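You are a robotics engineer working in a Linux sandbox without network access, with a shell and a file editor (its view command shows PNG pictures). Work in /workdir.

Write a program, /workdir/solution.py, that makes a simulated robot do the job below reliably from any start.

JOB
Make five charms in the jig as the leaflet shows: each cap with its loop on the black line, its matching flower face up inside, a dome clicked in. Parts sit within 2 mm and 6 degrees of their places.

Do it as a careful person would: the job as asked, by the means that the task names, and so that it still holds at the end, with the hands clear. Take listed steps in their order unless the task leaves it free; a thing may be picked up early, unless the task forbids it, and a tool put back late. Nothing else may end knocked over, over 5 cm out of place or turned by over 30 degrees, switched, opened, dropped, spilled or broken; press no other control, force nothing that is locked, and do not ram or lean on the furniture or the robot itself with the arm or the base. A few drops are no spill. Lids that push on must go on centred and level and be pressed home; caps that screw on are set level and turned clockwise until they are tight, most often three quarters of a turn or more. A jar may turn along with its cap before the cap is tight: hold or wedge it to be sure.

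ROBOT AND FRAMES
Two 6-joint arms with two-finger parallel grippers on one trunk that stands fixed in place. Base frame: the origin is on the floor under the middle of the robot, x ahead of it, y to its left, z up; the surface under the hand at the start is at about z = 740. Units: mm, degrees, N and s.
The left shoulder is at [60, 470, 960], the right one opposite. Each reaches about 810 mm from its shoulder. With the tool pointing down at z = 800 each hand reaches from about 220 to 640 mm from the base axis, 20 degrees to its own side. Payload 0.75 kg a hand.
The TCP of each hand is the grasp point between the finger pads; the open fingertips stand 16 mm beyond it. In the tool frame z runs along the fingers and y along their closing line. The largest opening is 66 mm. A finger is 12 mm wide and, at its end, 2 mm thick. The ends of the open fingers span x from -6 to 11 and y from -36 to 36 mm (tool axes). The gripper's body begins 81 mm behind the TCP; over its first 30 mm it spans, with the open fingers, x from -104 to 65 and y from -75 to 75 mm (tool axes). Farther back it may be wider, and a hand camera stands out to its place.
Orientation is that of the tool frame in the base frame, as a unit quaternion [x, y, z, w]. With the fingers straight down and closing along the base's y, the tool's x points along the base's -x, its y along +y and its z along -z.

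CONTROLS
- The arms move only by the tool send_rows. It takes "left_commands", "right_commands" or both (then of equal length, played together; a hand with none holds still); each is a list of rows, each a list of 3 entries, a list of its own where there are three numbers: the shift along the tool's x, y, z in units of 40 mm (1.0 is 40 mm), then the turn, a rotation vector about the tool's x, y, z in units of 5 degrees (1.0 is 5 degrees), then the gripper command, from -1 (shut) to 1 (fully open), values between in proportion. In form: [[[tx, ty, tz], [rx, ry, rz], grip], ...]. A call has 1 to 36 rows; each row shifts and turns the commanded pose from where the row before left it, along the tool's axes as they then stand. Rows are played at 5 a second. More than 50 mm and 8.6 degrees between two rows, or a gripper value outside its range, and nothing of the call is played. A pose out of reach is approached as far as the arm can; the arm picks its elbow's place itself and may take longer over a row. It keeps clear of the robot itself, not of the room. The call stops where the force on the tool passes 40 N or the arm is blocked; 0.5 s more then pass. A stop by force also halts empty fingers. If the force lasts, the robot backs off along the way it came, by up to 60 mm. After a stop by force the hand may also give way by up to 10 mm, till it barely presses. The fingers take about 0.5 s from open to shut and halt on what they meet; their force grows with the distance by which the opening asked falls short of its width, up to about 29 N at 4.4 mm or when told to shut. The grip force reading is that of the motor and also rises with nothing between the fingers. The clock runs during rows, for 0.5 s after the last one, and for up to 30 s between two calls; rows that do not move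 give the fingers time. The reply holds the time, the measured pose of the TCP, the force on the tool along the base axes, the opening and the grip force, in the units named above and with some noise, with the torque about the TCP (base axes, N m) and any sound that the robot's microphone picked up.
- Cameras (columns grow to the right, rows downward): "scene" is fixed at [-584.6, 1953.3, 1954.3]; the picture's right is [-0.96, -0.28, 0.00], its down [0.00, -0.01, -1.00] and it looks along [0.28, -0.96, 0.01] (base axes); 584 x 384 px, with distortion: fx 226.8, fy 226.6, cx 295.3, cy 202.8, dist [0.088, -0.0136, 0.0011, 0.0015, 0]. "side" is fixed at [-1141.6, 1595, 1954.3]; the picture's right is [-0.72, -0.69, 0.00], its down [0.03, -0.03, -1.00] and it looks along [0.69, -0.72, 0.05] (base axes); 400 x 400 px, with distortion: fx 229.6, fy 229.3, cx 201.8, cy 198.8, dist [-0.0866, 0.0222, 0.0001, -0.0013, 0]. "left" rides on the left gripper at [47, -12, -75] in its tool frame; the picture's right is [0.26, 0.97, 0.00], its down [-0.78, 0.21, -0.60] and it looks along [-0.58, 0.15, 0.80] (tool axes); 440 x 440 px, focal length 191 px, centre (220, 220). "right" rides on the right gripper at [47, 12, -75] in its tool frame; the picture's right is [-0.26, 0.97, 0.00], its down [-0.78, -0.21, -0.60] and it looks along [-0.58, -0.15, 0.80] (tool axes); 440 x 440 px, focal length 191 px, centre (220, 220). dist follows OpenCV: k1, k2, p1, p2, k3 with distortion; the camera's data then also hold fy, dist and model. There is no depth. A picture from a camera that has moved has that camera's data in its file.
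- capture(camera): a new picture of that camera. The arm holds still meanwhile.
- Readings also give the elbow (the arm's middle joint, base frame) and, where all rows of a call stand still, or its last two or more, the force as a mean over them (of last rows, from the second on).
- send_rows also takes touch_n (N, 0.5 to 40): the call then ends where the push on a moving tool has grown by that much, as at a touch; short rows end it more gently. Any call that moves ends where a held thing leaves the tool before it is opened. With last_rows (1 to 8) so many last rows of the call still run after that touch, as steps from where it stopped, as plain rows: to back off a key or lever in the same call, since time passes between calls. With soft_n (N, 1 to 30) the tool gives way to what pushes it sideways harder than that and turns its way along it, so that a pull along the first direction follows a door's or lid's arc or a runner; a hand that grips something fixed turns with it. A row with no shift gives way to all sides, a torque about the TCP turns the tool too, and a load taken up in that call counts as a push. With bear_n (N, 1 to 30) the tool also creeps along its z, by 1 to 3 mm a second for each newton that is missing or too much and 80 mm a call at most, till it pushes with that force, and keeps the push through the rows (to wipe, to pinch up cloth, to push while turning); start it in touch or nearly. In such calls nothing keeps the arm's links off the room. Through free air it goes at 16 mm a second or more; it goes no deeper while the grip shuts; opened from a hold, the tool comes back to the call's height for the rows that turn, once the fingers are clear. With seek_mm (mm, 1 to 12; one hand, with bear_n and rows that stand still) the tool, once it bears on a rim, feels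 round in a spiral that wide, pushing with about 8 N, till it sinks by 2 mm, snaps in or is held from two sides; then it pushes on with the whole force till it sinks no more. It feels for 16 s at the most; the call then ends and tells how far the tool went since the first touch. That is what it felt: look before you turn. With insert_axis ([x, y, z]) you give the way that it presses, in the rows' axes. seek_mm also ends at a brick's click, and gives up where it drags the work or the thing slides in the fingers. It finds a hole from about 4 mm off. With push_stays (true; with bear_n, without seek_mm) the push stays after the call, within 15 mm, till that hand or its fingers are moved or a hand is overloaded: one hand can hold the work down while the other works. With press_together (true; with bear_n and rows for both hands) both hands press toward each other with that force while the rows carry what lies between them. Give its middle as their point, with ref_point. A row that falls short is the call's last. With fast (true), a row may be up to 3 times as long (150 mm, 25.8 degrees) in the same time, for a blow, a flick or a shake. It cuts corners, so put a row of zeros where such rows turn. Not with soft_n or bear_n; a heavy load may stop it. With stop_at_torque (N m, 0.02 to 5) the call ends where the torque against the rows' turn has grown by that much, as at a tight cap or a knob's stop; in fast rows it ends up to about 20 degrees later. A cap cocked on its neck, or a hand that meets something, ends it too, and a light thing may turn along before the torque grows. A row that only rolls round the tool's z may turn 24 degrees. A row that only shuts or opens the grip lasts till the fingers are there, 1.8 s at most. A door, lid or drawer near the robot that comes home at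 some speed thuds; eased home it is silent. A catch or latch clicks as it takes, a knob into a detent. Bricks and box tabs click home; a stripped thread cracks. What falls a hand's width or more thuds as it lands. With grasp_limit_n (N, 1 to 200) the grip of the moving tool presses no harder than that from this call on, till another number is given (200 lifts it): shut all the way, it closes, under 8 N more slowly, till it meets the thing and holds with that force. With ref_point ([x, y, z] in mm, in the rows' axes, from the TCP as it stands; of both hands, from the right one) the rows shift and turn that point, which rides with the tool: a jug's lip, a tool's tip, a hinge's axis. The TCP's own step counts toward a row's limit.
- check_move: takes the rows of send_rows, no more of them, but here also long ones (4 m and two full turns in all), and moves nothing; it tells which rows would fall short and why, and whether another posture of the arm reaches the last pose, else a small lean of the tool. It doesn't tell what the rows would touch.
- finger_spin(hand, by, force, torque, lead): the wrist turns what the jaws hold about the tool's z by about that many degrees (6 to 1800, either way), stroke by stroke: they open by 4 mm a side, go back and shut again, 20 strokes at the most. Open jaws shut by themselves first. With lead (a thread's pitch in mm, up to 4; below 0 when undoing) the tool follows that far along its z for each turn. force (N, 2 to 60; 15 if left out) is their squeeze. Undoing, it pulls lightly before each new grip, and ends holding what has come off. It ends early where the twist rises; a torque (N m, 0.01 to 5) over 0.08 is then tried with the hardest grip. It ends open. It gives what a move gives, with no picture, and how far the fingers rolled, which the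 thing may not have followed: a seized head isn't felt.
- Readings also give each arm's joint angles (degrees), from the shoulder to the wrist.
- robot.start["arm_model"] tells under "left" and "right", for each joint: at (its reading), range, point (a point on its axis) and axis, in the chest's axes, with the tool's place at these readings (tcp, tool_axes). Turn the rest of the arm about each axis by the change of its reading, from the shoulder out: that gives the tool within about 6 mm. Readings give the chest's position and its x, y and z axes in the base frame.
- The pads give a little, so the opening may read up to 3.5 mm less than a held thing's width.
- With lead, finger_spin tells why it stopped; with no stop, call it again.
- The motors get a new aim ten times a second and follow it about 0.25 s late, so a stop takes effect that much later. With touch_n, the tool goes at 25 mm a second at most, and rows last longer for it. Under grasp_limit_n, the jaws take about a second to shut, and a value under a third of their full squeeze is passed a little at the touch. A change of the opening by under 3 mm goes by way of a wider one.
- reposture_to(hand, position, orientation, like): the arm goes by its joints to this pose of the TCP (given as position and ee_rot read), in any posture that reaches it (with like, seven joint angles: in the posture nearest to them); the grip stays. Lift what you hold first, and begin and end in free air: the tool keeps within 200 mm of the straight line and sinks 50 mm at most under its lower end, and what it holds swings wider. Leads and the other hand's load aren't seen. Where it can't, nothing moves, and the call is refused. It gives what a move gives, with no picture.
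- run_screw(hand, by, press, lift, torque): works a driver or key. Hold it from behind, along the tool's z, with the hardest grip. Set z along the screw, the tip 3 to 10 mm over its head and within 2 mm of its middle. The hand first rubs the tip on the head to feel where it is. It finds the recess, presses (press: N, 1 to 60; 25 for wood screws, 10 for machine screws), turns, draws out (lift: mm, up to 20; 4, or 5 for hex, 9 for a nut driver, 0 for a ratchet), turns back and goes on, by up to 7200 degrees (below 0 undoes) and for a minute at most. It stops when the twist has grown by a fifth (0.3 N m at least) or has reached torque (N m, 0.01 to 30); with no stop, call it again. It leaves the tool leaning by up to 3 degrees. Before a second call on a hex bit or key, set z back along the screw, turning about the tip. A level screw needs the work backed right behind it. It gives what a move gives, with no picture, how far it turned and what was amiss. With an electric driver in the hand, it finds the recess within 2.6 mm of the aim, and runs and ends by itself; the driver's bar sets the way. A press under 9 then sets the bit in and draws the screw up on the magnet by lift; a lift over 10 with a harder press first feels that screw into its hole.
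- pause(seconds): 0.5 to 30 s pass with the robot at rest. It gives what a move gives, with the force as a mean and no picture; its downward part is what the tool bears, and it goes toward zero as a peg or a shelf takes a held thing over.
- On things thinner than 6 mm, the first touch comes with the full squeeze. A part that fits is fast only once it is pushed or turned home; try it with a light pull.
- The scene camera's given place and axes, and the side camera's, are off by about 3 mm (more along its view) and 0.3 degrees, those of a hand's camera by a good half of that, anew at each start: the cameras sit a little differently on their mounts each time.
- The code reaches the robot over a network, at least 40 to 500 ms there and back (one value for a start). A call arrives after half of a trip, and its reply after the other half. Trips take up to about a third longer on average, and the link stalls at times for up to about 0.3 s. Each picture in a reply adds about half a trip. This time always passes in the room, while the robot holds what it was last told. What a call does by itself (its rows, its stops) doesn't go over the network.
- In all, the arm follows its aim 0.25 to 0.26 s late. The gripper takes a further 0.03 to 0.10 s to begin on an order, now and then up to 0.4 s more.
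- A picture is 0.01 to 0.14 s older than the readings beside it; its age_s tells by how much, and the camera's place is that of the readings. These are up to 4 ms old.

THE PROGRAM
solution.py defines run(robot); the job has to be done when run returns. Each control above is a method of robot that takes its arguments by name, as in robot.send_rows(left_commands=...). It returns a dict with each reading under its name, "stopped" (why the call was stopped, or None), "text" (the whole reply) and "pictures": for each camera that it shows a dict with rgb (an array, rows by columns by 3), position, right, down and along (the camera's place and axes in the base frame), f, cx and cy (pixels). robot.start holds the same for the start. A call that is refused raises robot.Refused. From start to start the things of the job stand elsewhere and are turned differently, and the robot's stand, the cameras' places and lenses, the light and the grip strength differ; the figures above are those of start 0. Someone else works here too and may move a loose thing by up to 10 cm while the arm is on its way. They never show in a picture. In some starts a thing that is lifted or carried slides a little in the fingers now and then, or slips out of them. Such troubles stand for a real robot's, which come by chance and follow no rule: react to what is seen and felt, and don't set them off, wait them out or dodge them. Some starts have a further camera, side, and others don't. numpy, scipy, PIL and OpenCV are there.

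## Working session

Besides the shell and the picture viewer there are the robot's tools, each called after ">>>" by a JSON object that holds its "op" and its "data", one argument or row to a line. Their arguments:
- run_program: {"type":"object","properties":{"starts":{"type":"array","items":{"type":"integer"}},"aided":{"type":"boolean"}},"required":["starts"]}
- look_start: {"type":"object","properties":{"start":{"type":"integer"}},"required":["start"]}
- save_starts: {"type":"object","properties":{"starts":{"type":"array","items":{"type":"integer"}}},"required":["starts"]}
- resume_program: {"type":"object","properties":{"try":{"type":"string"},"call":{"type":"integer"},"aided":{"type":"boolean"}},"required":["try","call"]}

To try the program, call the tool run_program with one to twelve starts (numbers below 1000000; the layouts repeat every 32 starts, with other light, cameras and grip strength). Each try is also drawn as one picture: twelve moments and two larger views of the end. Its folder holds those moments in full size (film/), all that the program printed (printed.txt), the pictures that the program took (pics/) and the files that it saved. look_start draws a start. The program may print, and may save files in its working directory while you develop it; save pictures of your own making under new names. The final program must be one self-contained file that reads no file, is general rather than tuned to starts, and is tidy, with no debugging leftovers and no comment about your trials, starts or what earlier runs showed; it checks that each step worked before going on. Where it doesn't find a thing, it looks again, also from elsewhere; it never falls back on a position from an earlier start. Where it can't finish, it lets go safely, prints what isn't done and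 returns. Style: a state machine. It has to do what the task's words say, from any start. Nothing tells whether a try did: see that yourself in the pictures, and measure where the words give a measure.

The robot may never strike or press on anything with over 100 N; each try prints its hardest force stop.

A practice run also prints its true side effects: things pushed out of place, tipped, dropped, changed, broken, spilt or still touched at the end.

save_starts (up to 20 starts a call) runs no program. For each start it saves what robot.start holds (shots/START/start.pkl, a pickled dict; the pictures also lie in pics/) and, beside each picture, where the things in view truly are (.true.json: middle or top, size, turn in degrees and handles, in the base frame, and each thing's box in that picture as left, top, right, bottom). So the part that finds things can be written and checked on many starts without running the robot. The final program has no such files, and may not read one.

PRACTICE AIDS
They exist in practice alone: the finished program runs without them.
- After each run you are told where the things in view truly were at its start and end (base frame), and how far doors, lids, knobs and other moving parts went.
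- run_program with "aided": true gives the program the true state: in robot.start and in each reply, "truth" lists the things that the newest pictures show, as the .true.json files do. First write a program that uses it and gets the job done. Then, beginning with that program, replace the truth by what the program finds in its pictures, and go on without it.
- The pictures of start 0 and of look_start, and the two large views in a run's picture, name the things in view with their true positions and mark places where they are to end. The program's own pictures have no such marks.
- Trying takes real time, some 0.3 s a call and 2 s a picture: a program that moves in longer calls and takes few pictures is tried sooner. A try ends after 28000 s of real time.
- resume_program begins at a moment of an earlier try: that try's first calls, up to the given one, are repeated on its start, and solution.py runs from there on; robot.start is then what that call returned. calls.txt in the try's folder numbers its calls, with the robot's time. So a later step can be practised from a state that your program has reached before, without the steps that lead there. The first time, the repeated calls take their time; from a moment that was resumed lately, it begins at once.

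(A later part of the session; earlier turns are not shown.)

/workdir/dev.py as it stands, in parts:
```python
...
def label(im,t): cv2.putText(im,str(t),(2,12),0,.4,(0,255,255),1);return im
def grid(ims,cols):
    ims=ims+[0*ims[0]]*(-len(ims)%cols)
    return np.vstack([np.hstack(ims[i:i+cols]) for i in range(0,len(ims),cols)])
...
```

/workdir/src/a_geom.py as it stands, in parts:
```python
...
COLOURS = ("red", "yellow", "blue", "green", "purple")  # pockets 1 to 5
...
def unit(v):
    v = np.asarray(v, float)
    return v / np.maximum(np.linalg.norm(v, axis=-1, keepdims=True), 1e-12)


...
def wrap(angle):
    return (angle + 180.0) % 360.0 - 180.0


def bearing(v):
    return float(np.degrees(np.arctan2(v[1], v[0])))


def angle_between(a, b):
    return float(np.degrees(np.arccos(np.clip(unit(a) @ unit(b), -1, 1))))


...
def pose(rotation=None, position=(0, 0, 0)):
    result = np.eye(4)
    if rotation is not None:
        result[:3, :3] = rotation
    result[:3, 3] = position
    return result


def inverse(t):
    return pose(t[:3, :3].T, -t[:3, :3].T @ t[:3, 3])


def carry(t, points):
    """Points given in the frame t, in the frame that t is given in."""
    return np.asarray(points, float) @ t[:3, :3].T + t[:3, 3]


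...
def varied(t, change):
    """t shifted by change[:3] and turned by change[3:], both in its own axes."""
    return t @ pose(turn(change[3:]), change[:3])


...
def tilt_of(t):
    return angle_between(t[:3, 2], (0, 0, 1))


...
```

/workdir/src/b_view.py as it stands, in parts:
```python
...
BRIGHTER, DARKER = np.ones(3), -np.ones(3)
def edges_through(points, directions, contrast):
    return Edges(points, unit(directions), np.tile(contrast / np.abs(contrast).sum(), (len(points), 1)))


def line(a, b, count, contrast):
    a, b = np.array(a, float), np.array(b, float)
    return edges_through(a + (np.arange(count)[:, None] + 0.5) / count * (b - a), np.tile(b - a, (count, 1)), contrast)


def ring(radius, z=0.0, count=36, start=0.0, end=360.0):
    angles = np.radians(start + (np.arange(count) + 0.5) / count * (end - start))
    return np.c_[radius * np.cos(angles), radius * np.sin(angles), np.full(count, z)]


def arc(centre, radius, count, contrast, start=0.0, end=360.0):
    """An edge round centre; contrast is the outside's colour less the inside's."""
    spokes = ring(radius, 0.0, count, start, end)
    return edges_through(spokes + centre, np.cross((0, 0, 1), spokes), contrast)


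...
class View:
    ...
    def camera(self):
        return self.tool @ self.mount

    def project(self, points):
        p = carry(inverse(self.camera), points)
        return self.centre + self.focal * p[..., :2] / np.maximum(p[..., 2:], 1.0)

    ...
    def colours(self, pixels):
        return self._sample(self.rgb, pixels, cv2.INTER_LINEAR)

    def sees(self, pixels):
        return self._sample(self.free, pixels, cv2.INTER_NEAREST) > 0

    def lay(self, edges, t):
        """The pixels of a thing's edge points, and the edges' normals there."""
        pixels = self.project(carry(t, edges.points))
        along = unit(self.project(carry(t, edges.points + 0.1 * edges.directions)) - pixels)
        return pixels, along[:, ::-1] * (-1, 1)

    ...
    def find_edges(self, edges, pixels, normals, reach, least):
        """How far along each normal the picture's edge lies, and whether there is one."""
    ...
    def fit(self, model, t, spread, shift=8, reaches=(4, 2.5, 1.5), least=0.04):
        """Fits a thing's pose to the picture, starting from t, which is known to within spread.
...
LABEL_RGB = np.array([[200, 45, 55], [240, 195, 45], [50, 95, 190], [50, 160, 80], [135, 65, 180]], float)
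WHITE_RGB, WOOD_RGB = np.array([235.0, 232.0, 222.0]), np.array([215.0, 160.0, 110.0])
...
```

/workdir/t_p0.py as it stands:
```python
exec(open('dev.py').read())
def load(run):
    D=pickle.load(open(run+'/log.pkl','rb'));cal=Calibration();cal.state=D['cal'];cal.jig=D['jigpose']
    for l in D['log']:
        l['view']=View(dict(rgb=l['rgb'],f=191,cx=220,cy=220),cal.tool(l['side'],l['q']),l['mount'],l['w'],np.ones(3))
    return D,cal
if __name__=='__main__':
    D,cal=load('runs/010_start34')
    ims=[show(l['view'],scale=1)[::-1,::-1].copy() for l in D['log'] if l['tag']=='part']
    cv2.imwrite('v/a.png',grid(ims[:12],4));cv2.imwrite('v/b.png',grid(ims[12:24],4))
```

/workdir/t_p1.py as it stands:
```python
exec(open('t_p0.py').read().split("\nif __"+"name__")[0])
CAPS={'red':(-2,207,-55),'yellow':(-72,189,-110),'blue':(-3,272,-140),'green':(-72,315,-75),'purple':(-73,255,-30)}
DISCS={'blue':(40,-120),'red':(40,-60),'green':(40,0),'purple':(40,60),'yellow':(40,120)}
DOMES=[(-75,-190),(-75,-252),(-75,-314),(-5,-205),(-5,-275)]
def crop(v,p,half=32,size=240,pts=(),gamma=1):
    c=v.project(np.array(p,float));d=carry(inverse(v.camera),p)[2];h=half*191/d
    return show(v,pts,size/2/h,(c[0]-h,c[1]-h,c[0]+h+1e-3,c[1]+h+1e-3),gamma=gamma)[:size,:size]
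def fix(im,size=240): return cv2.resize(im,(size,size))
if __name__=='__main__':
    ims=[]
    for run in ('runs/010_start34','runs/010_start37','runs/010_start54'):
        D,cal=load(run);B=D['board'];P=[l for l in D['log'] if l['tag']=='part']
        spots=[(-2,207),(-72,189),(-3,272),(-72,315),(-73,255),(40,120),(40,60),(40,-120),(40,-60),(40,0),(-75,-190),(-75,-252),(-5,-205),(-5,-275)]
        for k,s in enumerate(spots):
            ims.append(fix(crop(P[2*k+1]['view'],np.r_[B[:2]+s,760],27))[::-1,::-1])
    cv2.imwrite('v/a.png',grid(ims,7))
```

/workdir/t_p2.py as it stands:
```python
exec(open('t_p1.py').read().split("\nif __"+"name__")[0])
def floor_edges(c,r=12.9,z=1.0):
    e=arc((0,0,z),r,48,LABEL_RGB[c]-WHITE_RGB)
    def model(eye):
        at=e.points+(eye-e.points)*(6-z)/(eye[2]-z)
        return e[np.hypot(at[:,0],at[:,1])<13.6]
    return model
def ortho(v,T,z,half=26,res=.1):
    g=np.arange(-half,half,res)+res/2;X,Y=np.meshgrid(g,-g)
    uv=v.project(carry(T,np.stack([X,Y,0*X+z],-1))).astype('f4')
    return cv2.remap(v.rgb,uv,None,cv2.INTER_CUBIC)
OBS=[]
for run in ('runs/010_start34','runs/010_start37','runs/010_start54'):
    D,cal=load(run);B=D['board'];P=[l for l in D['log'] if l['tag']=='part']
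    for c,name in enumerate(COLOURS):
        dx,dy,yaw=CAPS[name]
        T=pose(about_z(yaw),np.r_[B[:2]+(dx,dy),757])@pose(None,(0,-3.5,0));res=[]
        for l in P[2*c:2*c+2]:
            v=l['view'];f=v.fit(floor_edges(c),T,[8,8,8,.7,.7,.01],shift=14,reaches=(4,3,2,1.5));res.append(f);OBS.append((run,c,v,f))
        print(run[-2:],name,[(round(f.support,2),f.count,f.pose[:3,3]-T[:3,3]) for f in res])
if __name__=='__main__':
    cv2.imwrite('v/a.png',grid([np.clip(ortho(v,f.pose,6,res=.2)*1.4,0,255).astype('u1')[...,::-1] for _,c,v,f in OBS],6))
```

View /workdir/v/a.png

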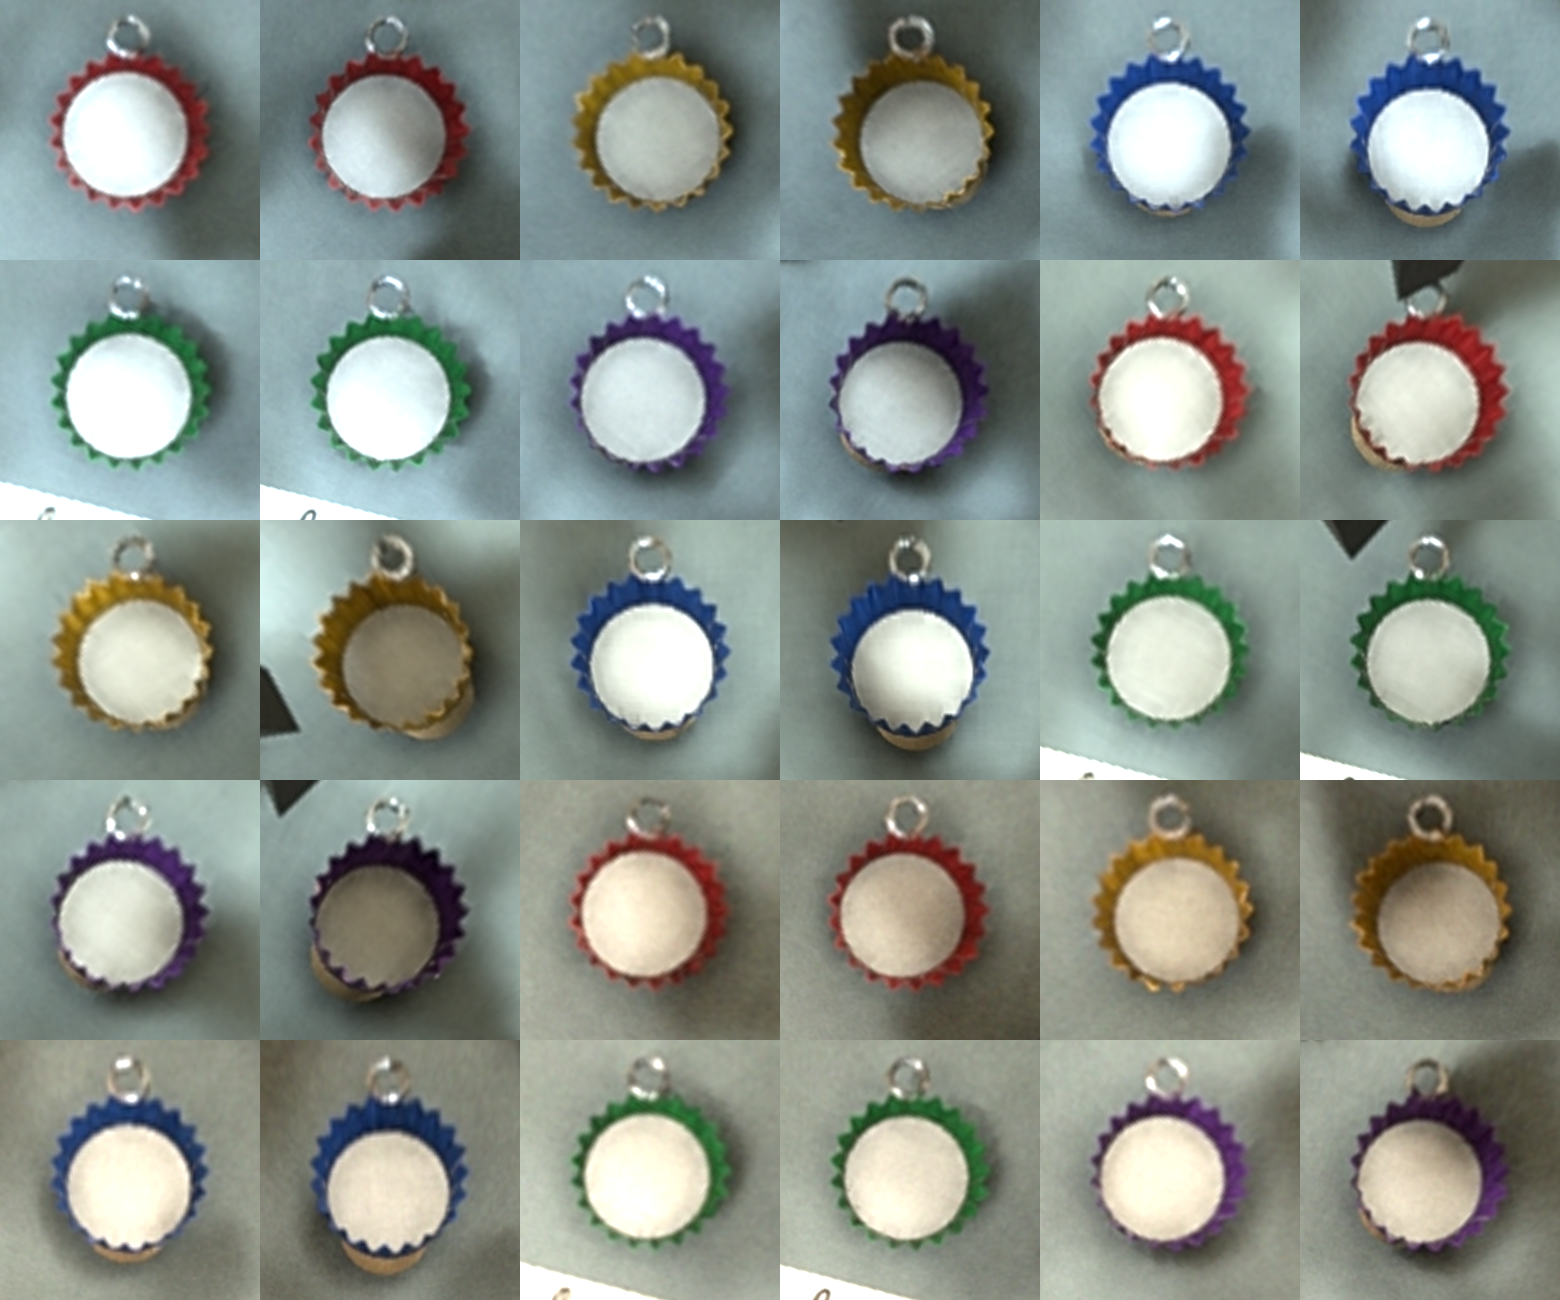

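```bash
cd /workdir && cat > t_p3.py <<'E'
exec(open('t_p2.py').read().split("\nif __"+"name__")[0].replace("        print(run","        0 and print(run"))
from scipy.optimize import least_squares
def teeth_pts(p,n=4):
    mean,amp,phase,z=p
    k=(np.arange(21*2*n)+.5)/(2*n);a=np.radians(90+phase+k*360/21)
    r=mean+amp*np.cos(2*np.pi*k);P=np.c_[r*np.cos(a),r*np.sin(a),0*a+z]
    return P,k
def chroma(rgb): return (rgb.max(-1)-rgb.min(-1))/(rgb.max(-1)+10)
# polar profile of saturation at several heights
for z in (5,5.5,6,6.5,7):
    out=[]
    for run,c,v,f in OBS:
        a=np.radians(np.arange(0,360,1.));eye=carry(inverse(f.pose),v.camera[:3,3])
        rs=np.arange(13,18.1,.25);P=np.stack([rs[:,None]*np.cos(a),rs[:,None]*np.sin(a),0*rs[:,None]*a+z],-1)
        col=v.colours(v.project(carry(f.pose,P)));col=col/np.median(col[-1],0)*100;s=chroma(col)
        far=(np.cos(a-np.arctan2(eye[1],eye[0]))<.3)&(np.abs(wrap(np.degrees(a)-90))>15)
        H=(s*np.exp(-21j*(a-np.pi/2)))[:,far].mean(1);i=np.argmax(abs(H));m=s[:,far].mean(1)
        half=(m[:4].mean()+m[-3:].mean())/2
        out.append((rs[i],-np.degrees(np.angle(H[i]))/21,abs(H[i]),np.interp(-half,-m[3:],rs[3:]),angle_between(eye,(0,0,1))))
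    out=np.array(out);print(z,out.mean(0),out.std(0),np.polyfit(np.tan(np.radians(out[:,4])),out[:,3],1))
print(out[:,1])
A=np.mean([(lambda o:o/np.median(o[:20]))(ortho(v,f.pose,6,res=.05)) for _,c,v,f in OBS],0)
S=np.mean([chroma((lambda o:100*o/np.median(o[:20].reshape(-1,3),0))(ortho(v,f.pose,6,res=.05))) for _,c,v,f in OBS],0)
im=np.hstack([np.clip(A*130,0,255)[...,::-1],np.dstack([S*300]*3).clip(0,255)]).astype('u1').copy()
for x in (520,1560):
    for r in (14,16,19,22): cv2.circle(im,(x,520),r*20,(0,255,255),1)
    cv2.line(im,(x,0),(x,1040),(0,255,255),1)
cv2.imwrite('v/a.png',cv2.resize(im,None,fx=.8,fy=.8))
E
python3 t_p3.py
```

```text
5 [15.08 -3.77  0.07 15.52 27.98] [0.3  0.48 0.02 0.21 8.29] [-0.57 15.83]
5.5 [14.92 -3.67  0.07 15.32 27.98] [0.32 0.45 0.02 0.24 8.29] [-0.82 15.76]
6 [14.73 -3.55  0.06 15.12 27.98] [0.32 0.52 0.02 0.26 8.29] [-1.03 15.68]
6.5 [14.62 -3.36  0.05 14.95 27.98] [0.36 0.7  0.01 0.28 8.29] [-1.16 15.59]
7 [14.41 -2.84  0.04 14.8  27.98] [0.56 2.01 0.02 0.28 8.29] [-1.23 15.47]
[-3.52 -3.88 -2.67 -1.64 -3.06 -3.06 -2.47 -2.95 -2.58 -1.69 -4.37 -5.38 -2.97 -2.06 -5.02  5.54 -3.98 -4.2  -3.05  0.84 -3.13 -3.31 -1.62 -0.94 -3.18 -3.82 -3.85 -3.94
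 -4.48 -4.77]
```

View /workdir/v/a.png

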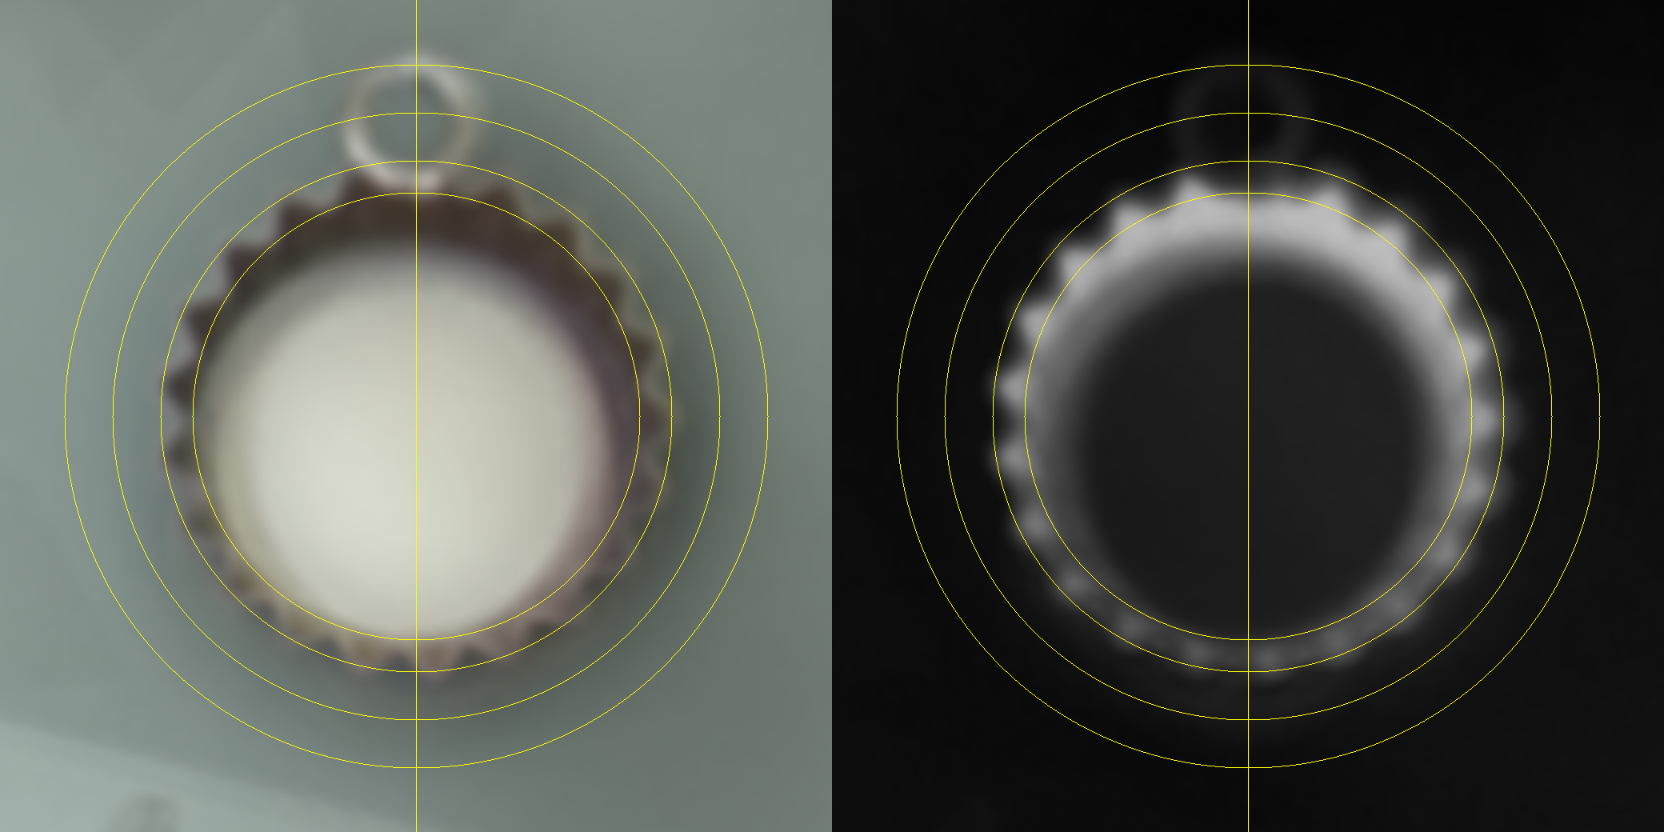

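```bash
cd /workdir && cat > t_p4.py <<'E'
exec(open('t_p2.py').read().split("\nif __"+"name__")[0].replace("        print(run","        0 and print(run"))
from scipy.optimize import least_squares
def teeth(mean,amp,z):
    k=(np.arange(21)[:,None]+np.array([.16,.34,.66,.84])).ravel()
    def at(k):
        a=np.radians(k*360/21);r=mean+amp*(4*np.abs(k%1-.5)-1);return np.c_[r*np.cos(a),r*np.sin(a),0*a+z]
    return at(k),unit(at(k+.01)-at(k))
def model(g,c):
    fl=arc((0,0,6-g[1]),g[0],48,LABEL_RGB[c]-WHITE_RGB);P,Dd=teeth(g[2],g[3],6)
    return fl+edges_through(P,Dd,np.ones(3))
g=np.array([12.9,4.5,15.2,.9]);poses=[OBS[2*i+1][3].pose for i in range(15)]
for it in range(3):
    M=[]
    for j,(run,c,v,f) in enumerate(OBS):
        T=poses[j//2] if it else f.pose
        if it: T=varied(T,np.r_[dl[j],0,0,0])
        e=model(g,c);eye=carry(inverse(T),v.camera[:3,3])
        at=e.points+(eye-e.points)*(6-e.points[:,2:])/(eye[2]-e.points[:,2:])
        facing=(unit(e.points*(1,1,0))@unit(eye-0))
        keep=np.r_[np.hypot(at[:48,0],at[:48,1])<13.8,(facing[48:]<.12)&(np.abs(wrap(np.degrees(np.arctan2(e.points[48:,1],e.points[48:,0]))-90))>16)]
        far=-unit(eye*(1,1,0));wall=np.median(v.colours(v.project(carry(T,ring(13.6,4.5,12,bearing(far)-60,bearing(far)+60)))),0)
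        out=v.colours(v.project(carry(T,e.points[48:]*(1.2,1.2,1))))-wall;e.contrast[48:]=out/np.abs(out).sum(1,keepdims=True)
        px,n=v.lay(e,T);off,found=v.find_edges(e,px,n,1.5,.04);keep&=found&v.sees(px)
        M.append((keep,px+off[:,None]*n,n))
    def res(x):
        r=[]
        for j,(run,c,v,f) in enumerate(OBS):
            l=x[4+9*(j//2):13+9*(j//2)];T=varied(poses[j//2],l[:6])
            if j%2==0: T=varied(T,np.r_[l[6:],0,0,0])
            keep,t,n=M[j];r.append(((v.project(carry(T,model(x[:4],c).points))-t)*n).sum(1)[keep])
        L=x[4:].reshape(15,9)
        return np.concatenate(r+[L[:,6:].ravel()*.3/.3,L[:,3:5].ravel()*.3/.5])
    s=least_squares(res,np.r_[g,np.zeros(135)],loss='soft_l1',f_scale=.4,max_nfev=6);g=s.x[:4];L=s.x[4:].reshape(15,9)
    poses=[varied(T,l[:6]) for T,l in zip(poses,L)];dl=[L[j//2,6:]*(j%2==0) for j in range(30)]
    print(g,np.std(s.fun),L[:,6:].mean(0),L[:,6:].std(0))
print([round(bearing(T[:3,0])-CAPS[COLOURS[i%5]][2],1) for i,T in enumerate(poses)],[round(tilt_of(T),1) for T in poses])
# discs
for r in (12.2,12.5,12.8):
  out=[]
  for run in ('runs/010_start34','runs/010_start37','runs/010_start54'):
    D,cal=load(run);B=D['board'];P=[l for l in D['log'] if l['tag']=='part']
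    off={'34':(-4.4,4.4,-1.4),'37':(6,4,-3),'54':(-1,1.6,-5)}[run[-2:]]
    for k,name in enumerate(['yellow','purple','blue','red','green']):
        T=pose(None,np.r_[B[:2]+DISCS[name],759]+off);e=arc((0,0,0),r,48,DARKER)
        fs=[l['view'].fit(lambda eye:e,T,[4,4,4,.7,.7,.01],shift=5,reaches=(2,1.5,1.5)) for l in P[10+2*k:12+2*k]]
        out.append(fs[0].pose[:3,3]-fs[1].pose[:3,3])
        if r==12.5: print(run[-2:],name,[(round(f.support,2),f.pose[:3,3]-T[:3,3]) for f in fs])
  print(r,np.mean(out,0),np.std(out,0))
E
time python3 t_p4.py
```

```text
[12.84  4.4  15.03  0.95] 0.29333648538546525 [ 0.   -0.12 -0.03] [0.17 0.22 0.07]
[12.86  4.39 15.03  0.96] 0.27334873579307273 [ 0.04 -0.17 -0.  ] [0.23 0.25 0.19]
[12.85  4.36 15.04  0.97] 0.27511415926251687 [ 0.03 -0.17 -0.  ] [0.23 0.25 0.19]
[0.8, 1.1, 0.8, 0.2, 0.9, 0.3, 0.3, 0.1, 0.2, 0.2, 0.9, 0.6, 0.2, 0.6, 0.4] [0.6, 0.6, 0.1, 1.1, 0.3, 0.7, 0.5, 0.2, 0.5, 0.6, 1.3, 1.0, 0.4, 0.3, 0.6]
12.2 [-0.25 -0.04  1.11] [0.22 0.18 0.31]
34 yellow [(1.0, array([-0.21,  1.41,  2.61])), (1.0, array([0.21, 1.09, 1.99]))]
34 purple [(1.0, array([1.05, 0.71, 2.5 ])), (1.0, array([1.01, 0.92, 1.87]))]
34 blue [(1.0, array([2.98, 1.44, 2.05])), (1.0, array([2.97, 1.6 , 1.54]))]
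34 red [(1.0, array([1.93, 1.24, 1.82])), (0.92, array([2.55, 1.61, 1.04]))]
34 green [(1.0, array([1.21, 1.28, 1.68])), (1.0, array([1.35, 1.24, 1.65]))]
37 yellow [(1.0, array([-1.24,  0.83,  0.45])), (1.0, array([-0.86,  0.51, -0.21]))]
37 purple [(1.0, array([-0.53,  0.51,  0.08])), (0.98, array([-0.71,  0.65,  0.26]))]
37 blue [(1.0, array([-0.34, -1.08,  3.3 ])), (1.0, array([ 0.08, -1.21,  2.18]))]
37 red [(1.0, array([-0.41, -0.99,  2.32])), (0.9, array([ 0.15, -0.88,  1.58]))]
37 green [(1.0, array([-0.35, -1.14,  1.67])), (1.0, array([ 0.  , -0.96,  1.39]))]
54 yellow [(1.0, array([-0.21,  0.8 ,  2.11])), (1.0, array([-0.1 ,  0.74,  1.54]))]
54 purple [(1.0, array([0.39, 0.51, 2.42])), (1.0, array([0.52, 0.72, 2.  ]))]
54 blue [(1.0, array([ 1.13, -0.63,  3.46])), (1.0, array([ 1.57, -0.53,  3.29]))]
54 red [(1.0, array([ 1.01, -0.97,  3.08])), (0.98, array([ 1.54, -0.75,  2.33]))]
54 green [(1.0, array([ 1.06, -1.11,  2.44])), (1.0, array([ 1.33, -1.15,  1.93]))]
12.5 [-0.28 -0.05  0.51] [0.23 0.19 0.32]
12.8 [-0.31 -0.06 -0.08] [0.24 0.21 0.32]
real	0m17.833s
user	0m18.482s
sys	0m0.874s
```

```bash
cd /workdir && cat > t_p5.py <<'E'
exec(open('t_p1.py').read().split("\nif __"+"name__")[0])
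ims=[]
for run in ('runs/010_start34','runs/010_start37','runs/010_start54'):
    D,cal=load(run);B=D['board'];P=[l for l in D['log'] if l['tag']=='part']
    off={'34':(-2,5,-1.4),'37':(6,3,-3),'54':(0,1,-5)}[run[-2:]]
    for k,s in enumerate([(-75,-190),(-75,-252),(-5,-205),(-5,-275)]):
        v=P[21+2*k]['view'];im=cv2.resize(crop(v,np.r_[B[:2]+s,757]+off,19,420),(420,420))[::-1,::-1].astype(float)
        m=np.median(im.reshape(-1,3),0);ims.append(np.clip((im/m-1)*300+128,0,255).astype('u1'))
cv2.imwrite('v/a.png',grid(ims,4))
E
time python3 t_p5.py
```

```text
real	0m1.775s
user	0m1.219s
sys	0m0.705s
```

View /workdir/v/a.png

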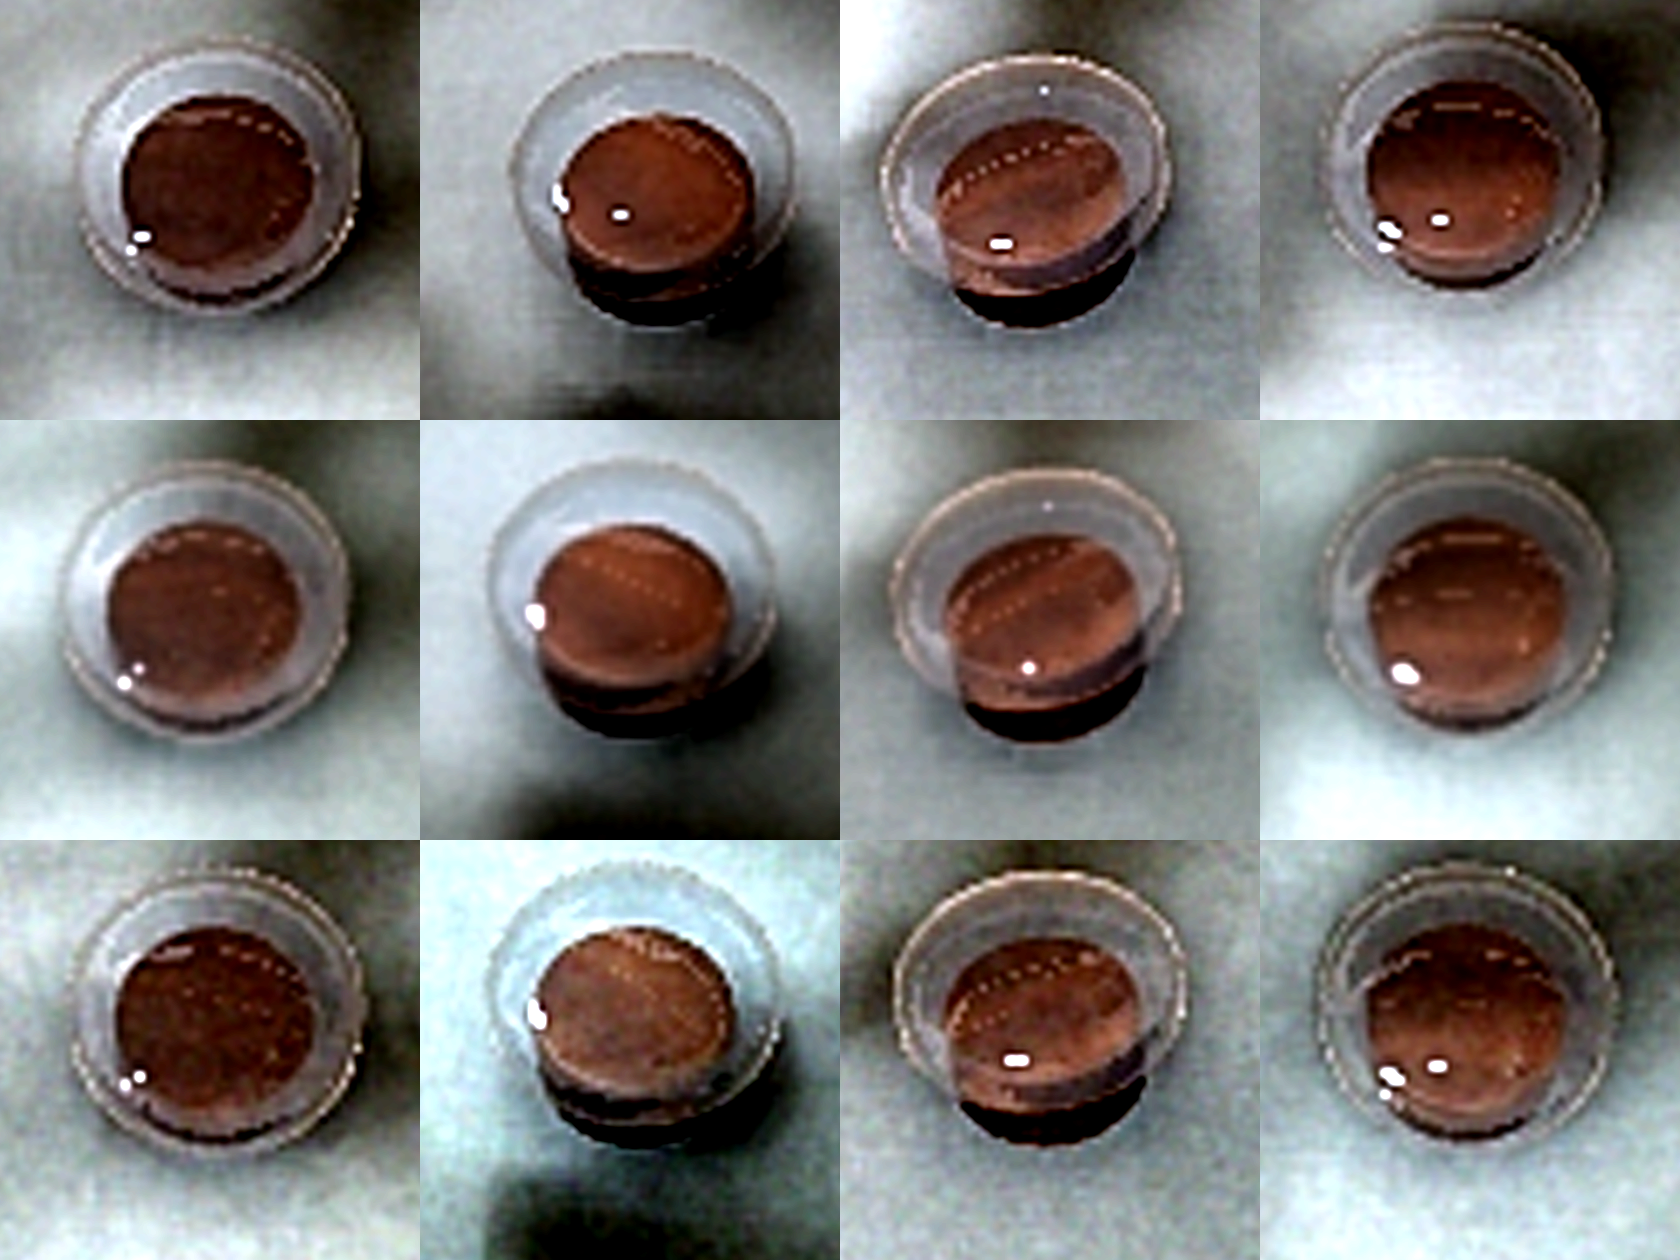

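```bash
cd /workdir && cat > t_p6.py <<'E'
exec(open('t_p1.py').read().split("\nif __"+"name__")[0])
def post_model(r):
    e=arc((0,0,0),r,48,np.array([.5,1,1]))
    return lambda eye:e[unit(e.points)@unit(eye*(1,1,0))<.15]
VS=[]
for r in (8.6,8.9,9.2):
  out=[]
  for run in ('runs/010_start34','runs/010_start37','runs/010_start54'):
    D,cal=load(run);B=D['board'];P=[l for l in D['log'] if l['tag']=='part']
    off={'34':(-2,5,-1.4),'37':(6,3,-3),'54':(0,1,-5)}[run[-2:]]
    for k,s in enumerate([(-75,-190),(-75,-252),(-5,-205),(-5,-275)]):
        T=pose(None,np.r_[B[:2]+s,757]+off)
        fs=[l['view'].fit(post_model(r),T,[4,4,4,.01,.01,.01],shift=8,reaches=(3,2,1.5,1.5)) for l in P[20+2*k:22+2*k]]
        out.append(fs[0].pose[:3,3]-fs[1].pose[:3,3])
        if r==8.9: print(run[-2:],[(round(f.support,2),f.pose[:3,3]-T[:3,3]) for f in fs]);VS+=[(l['view'],f.pose) for l,f in zip(P[20+2*k:22+2*k],fs)]
  print(r,np.mean(out,0),np.std(out,0))
# radial energy profile against the angle from the eye, in the base plane
import matplotlib;matplotlib.use('agg');import matplotlib.pyplot as plt
fig,ax=plt.subplots(4,6,figsize=(18,11))
for (v,T),a in zip(VS,ax.ravel()):
    eye=carry(inverse(T),v.camera[:3,3]);b=bearing(eye);rs=np.arange(9,19,.1)
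    col=np.array([v.colours(v.project(carry(T,ring(r,0,120,b,b+360)))) for r in rs]);col/=col.mean(-1,keepdims=True)
    a.imshow(col[...,0]-col[...,2]-np.median(col[...,0]-col[...,2]),origin='lower',extent=(0,360,9,19),aspect='auto',vmin=-.1,vmax=.15)
    th=np.arange(360)+b
    for r,z in ((12.7,0),(12.7,3),(12.7,4)):
        p=ring(r,z,360,b,b+360);q=eye+(p-eye)*eye[2]/(eye[2]-z);a.plot((np.degrees(np.arctan2(q[:,1],q[:,0]))-b)%360,np.hypot(q[:,0],q[:,1]),'r,')
    a.set_title('%.0f'%angle_between(eye,(0,0,1)))
plt.tight_layout();plt.savefig('v/a.png')
E
time python3 t_p6.py
```

```text
8.6 [ 0.06  0.03 -0.27] [0.19 0.13 0.46]
34 [(1.0, array([ 2.5 , -0.25,  0.15])), (1.0, array([ 2.8 , -0.07, -0.37]))]
34 [(0.96, array([ 3.05, -0.73,  0.62])), (0.93, array([ 3.13, -0.54,  0.19]))]
34 [(1.0, array([2.98, 0.36, 0.02])), (1.0, array([ 3.15,  0.28, -0.23]))]
34 [(0.96, array([3.16, 0.61, 1.11])), (0.96, array([3.32, 0.62, 0.84]))]
37 [(1.0, array([1.16, 0.51, 0.54])), (1.0, array([ 2.  ,  0.59, -0.42]))]
37 [(0.96, array([1.49, 0.55, 1.14])), (0.92, array([1.97, 1.03, 1.11]))]
37 [(1.0, array([ 1.53, -0.46,  0.42])), (1.0, array([ 1.61, -0.39,  1.36]))]
37 [(1.0, array([ 1.62, -0.03,  1.03])), (0.96, array([ 1.45, -0.15,  1.33]))]
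54 [(1.0, array([2.25, 0.11, 0.87])), (1.0, array([ 2.33, -0.  ,  1.55]))]
54 [(1.0, array([2.05, 1.23, 2.7 ])), (0.96, array([2.24, 1.33, 2.89]))]
54 [(1.0, array([ 2.23, -0.88,  2.02])), (0.96, array([ 2.38, -0.95,  2.58]))]
54 [(0.92, array([1.83, 0.58, 1.75])), (0.88, array([1.98, 0.34, 2.52]))]
8.9 [-0.21 -0.04 -0.08] [0.24 0.18 0.56]
9.2 [-0.39 -0.05 -0.09] [0.3  0.2  0.56]Traceback (most recent call last):
  File "/workdir/t_p6.py", line 18, in <module>
    import matplotlib;matplotlib.use('agg');import matplotlib.pyplot as plt
    ^^^^^^^^^^^^^^^^^
ModuleNotFoundError: No module named 'matplotlib'

real	0m2.536s
user	0m1.876s
sys	0m0.753s
```

```bash
cd /workdir && python3 - <<'E'
s=open('t_p6.py').read().split("import matplotlib")[0].replace("(8.6,8.9,9.2)","(8.9,)").replace("if r==8.9: print(run[-2:],[(round(f.support,2),f.pose[:3,3]-T[:3,3]) for f in fs]);","")
s+='''
ims=[]
for (v,T) in VS:
    eye=carry(inverse(T),v.camera[:3,3]);b=bearing(eye);rs=np.arange(9,19,.04)
    col=np.array([v.colours(v.project(carry(T,ring(r,0,360,b,b+360)))) for r in rs]);col/=col.mean(-1,keepdims=True)
    x=col[...,0]-col[...,2];im=np.dstack([np.clip((x-np.median(x[-50:]))*900+90,0,255)]*3).astype('u1')
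    for r,z,c in ((12.7,0,(0,0,255)),(12.7,3,(0,255,0)),(12.7,4.5,(255,0,0))):
        p=ring(r,z,40,b,b+360);q=eye+(p-eye)*eye[2]/(eye[2]-z)
        for a,rr in zip((np.degrees(np.arctan2(q[:,1],q[:,0]))-b)%360,np.hypot(q[:,0],q[:,1])): cv2.circle(im,(int(a),int((rr-9)/.04)),1,c,-1)
    ims.append(label(im[::-1].copy(),round(angle_between(eye,(0,0,1)))))
cv2.imwrite('v/a.png',grid(ims,4))
'''
open('t_p6.py','w').write(s)
E
python3 t_p6.py
```

```text
8.9 [-0.21 -0.04 -0.08] [0.24 0.18 0.56]
```

View /workdir/v/a.png

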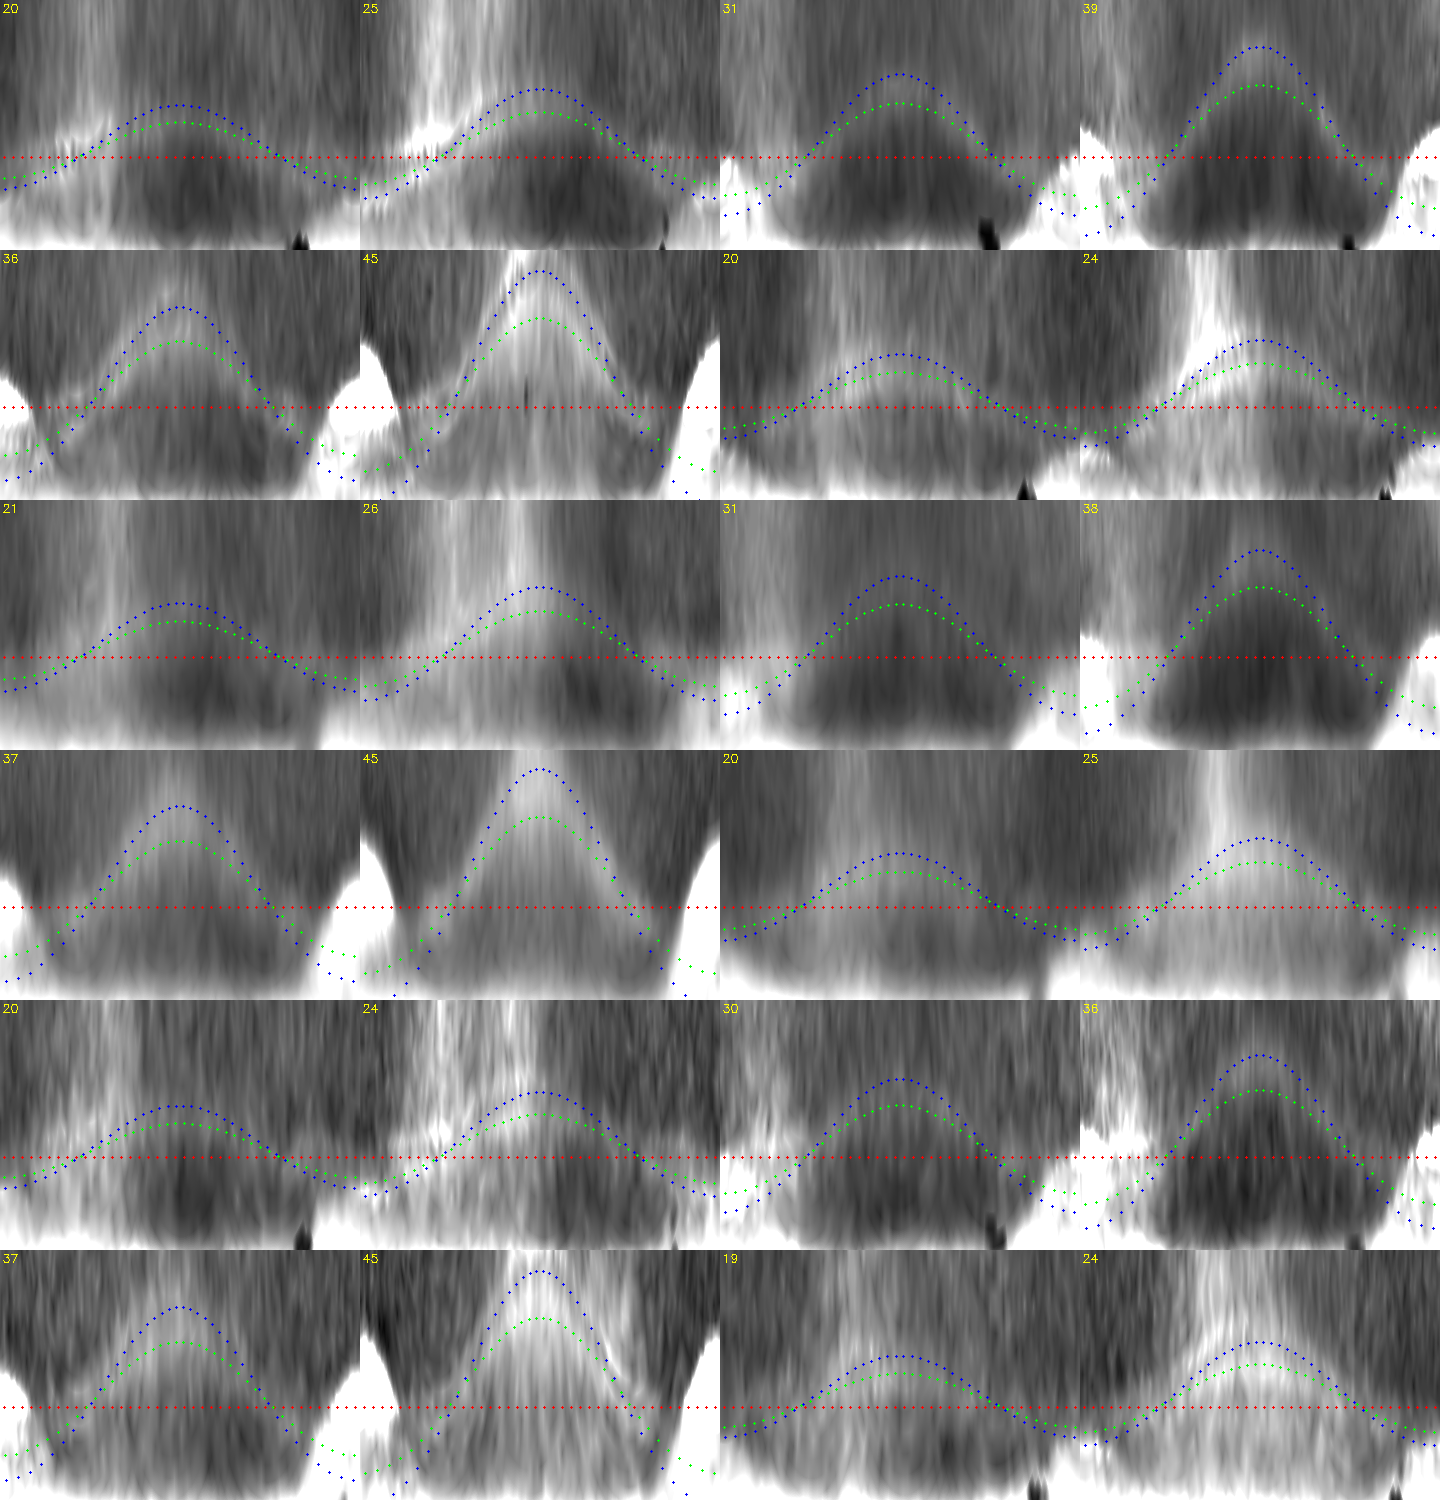

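```bash
cd /workdir && sed -i 's/;col\/=col.mean(-1,keepdims=True)/;x=np.log(col@[.3,.59,.11]+5);x=x-cv2.GaussianBlur(x,(0,0),6,sigmaY=25)/; s/x=col\[...,0\]-col\[...,2\];im=np.dstack(\[np.clip((x-np.median(x\[-50:\]))\*900+90/im=np.dstack([np.clip(x*1100+128/' t_p6.py && python3 t_p6.py
```

```text
8.9 [-0.21 -0.04 -0.08] [0.24 0.18 0.56]
```

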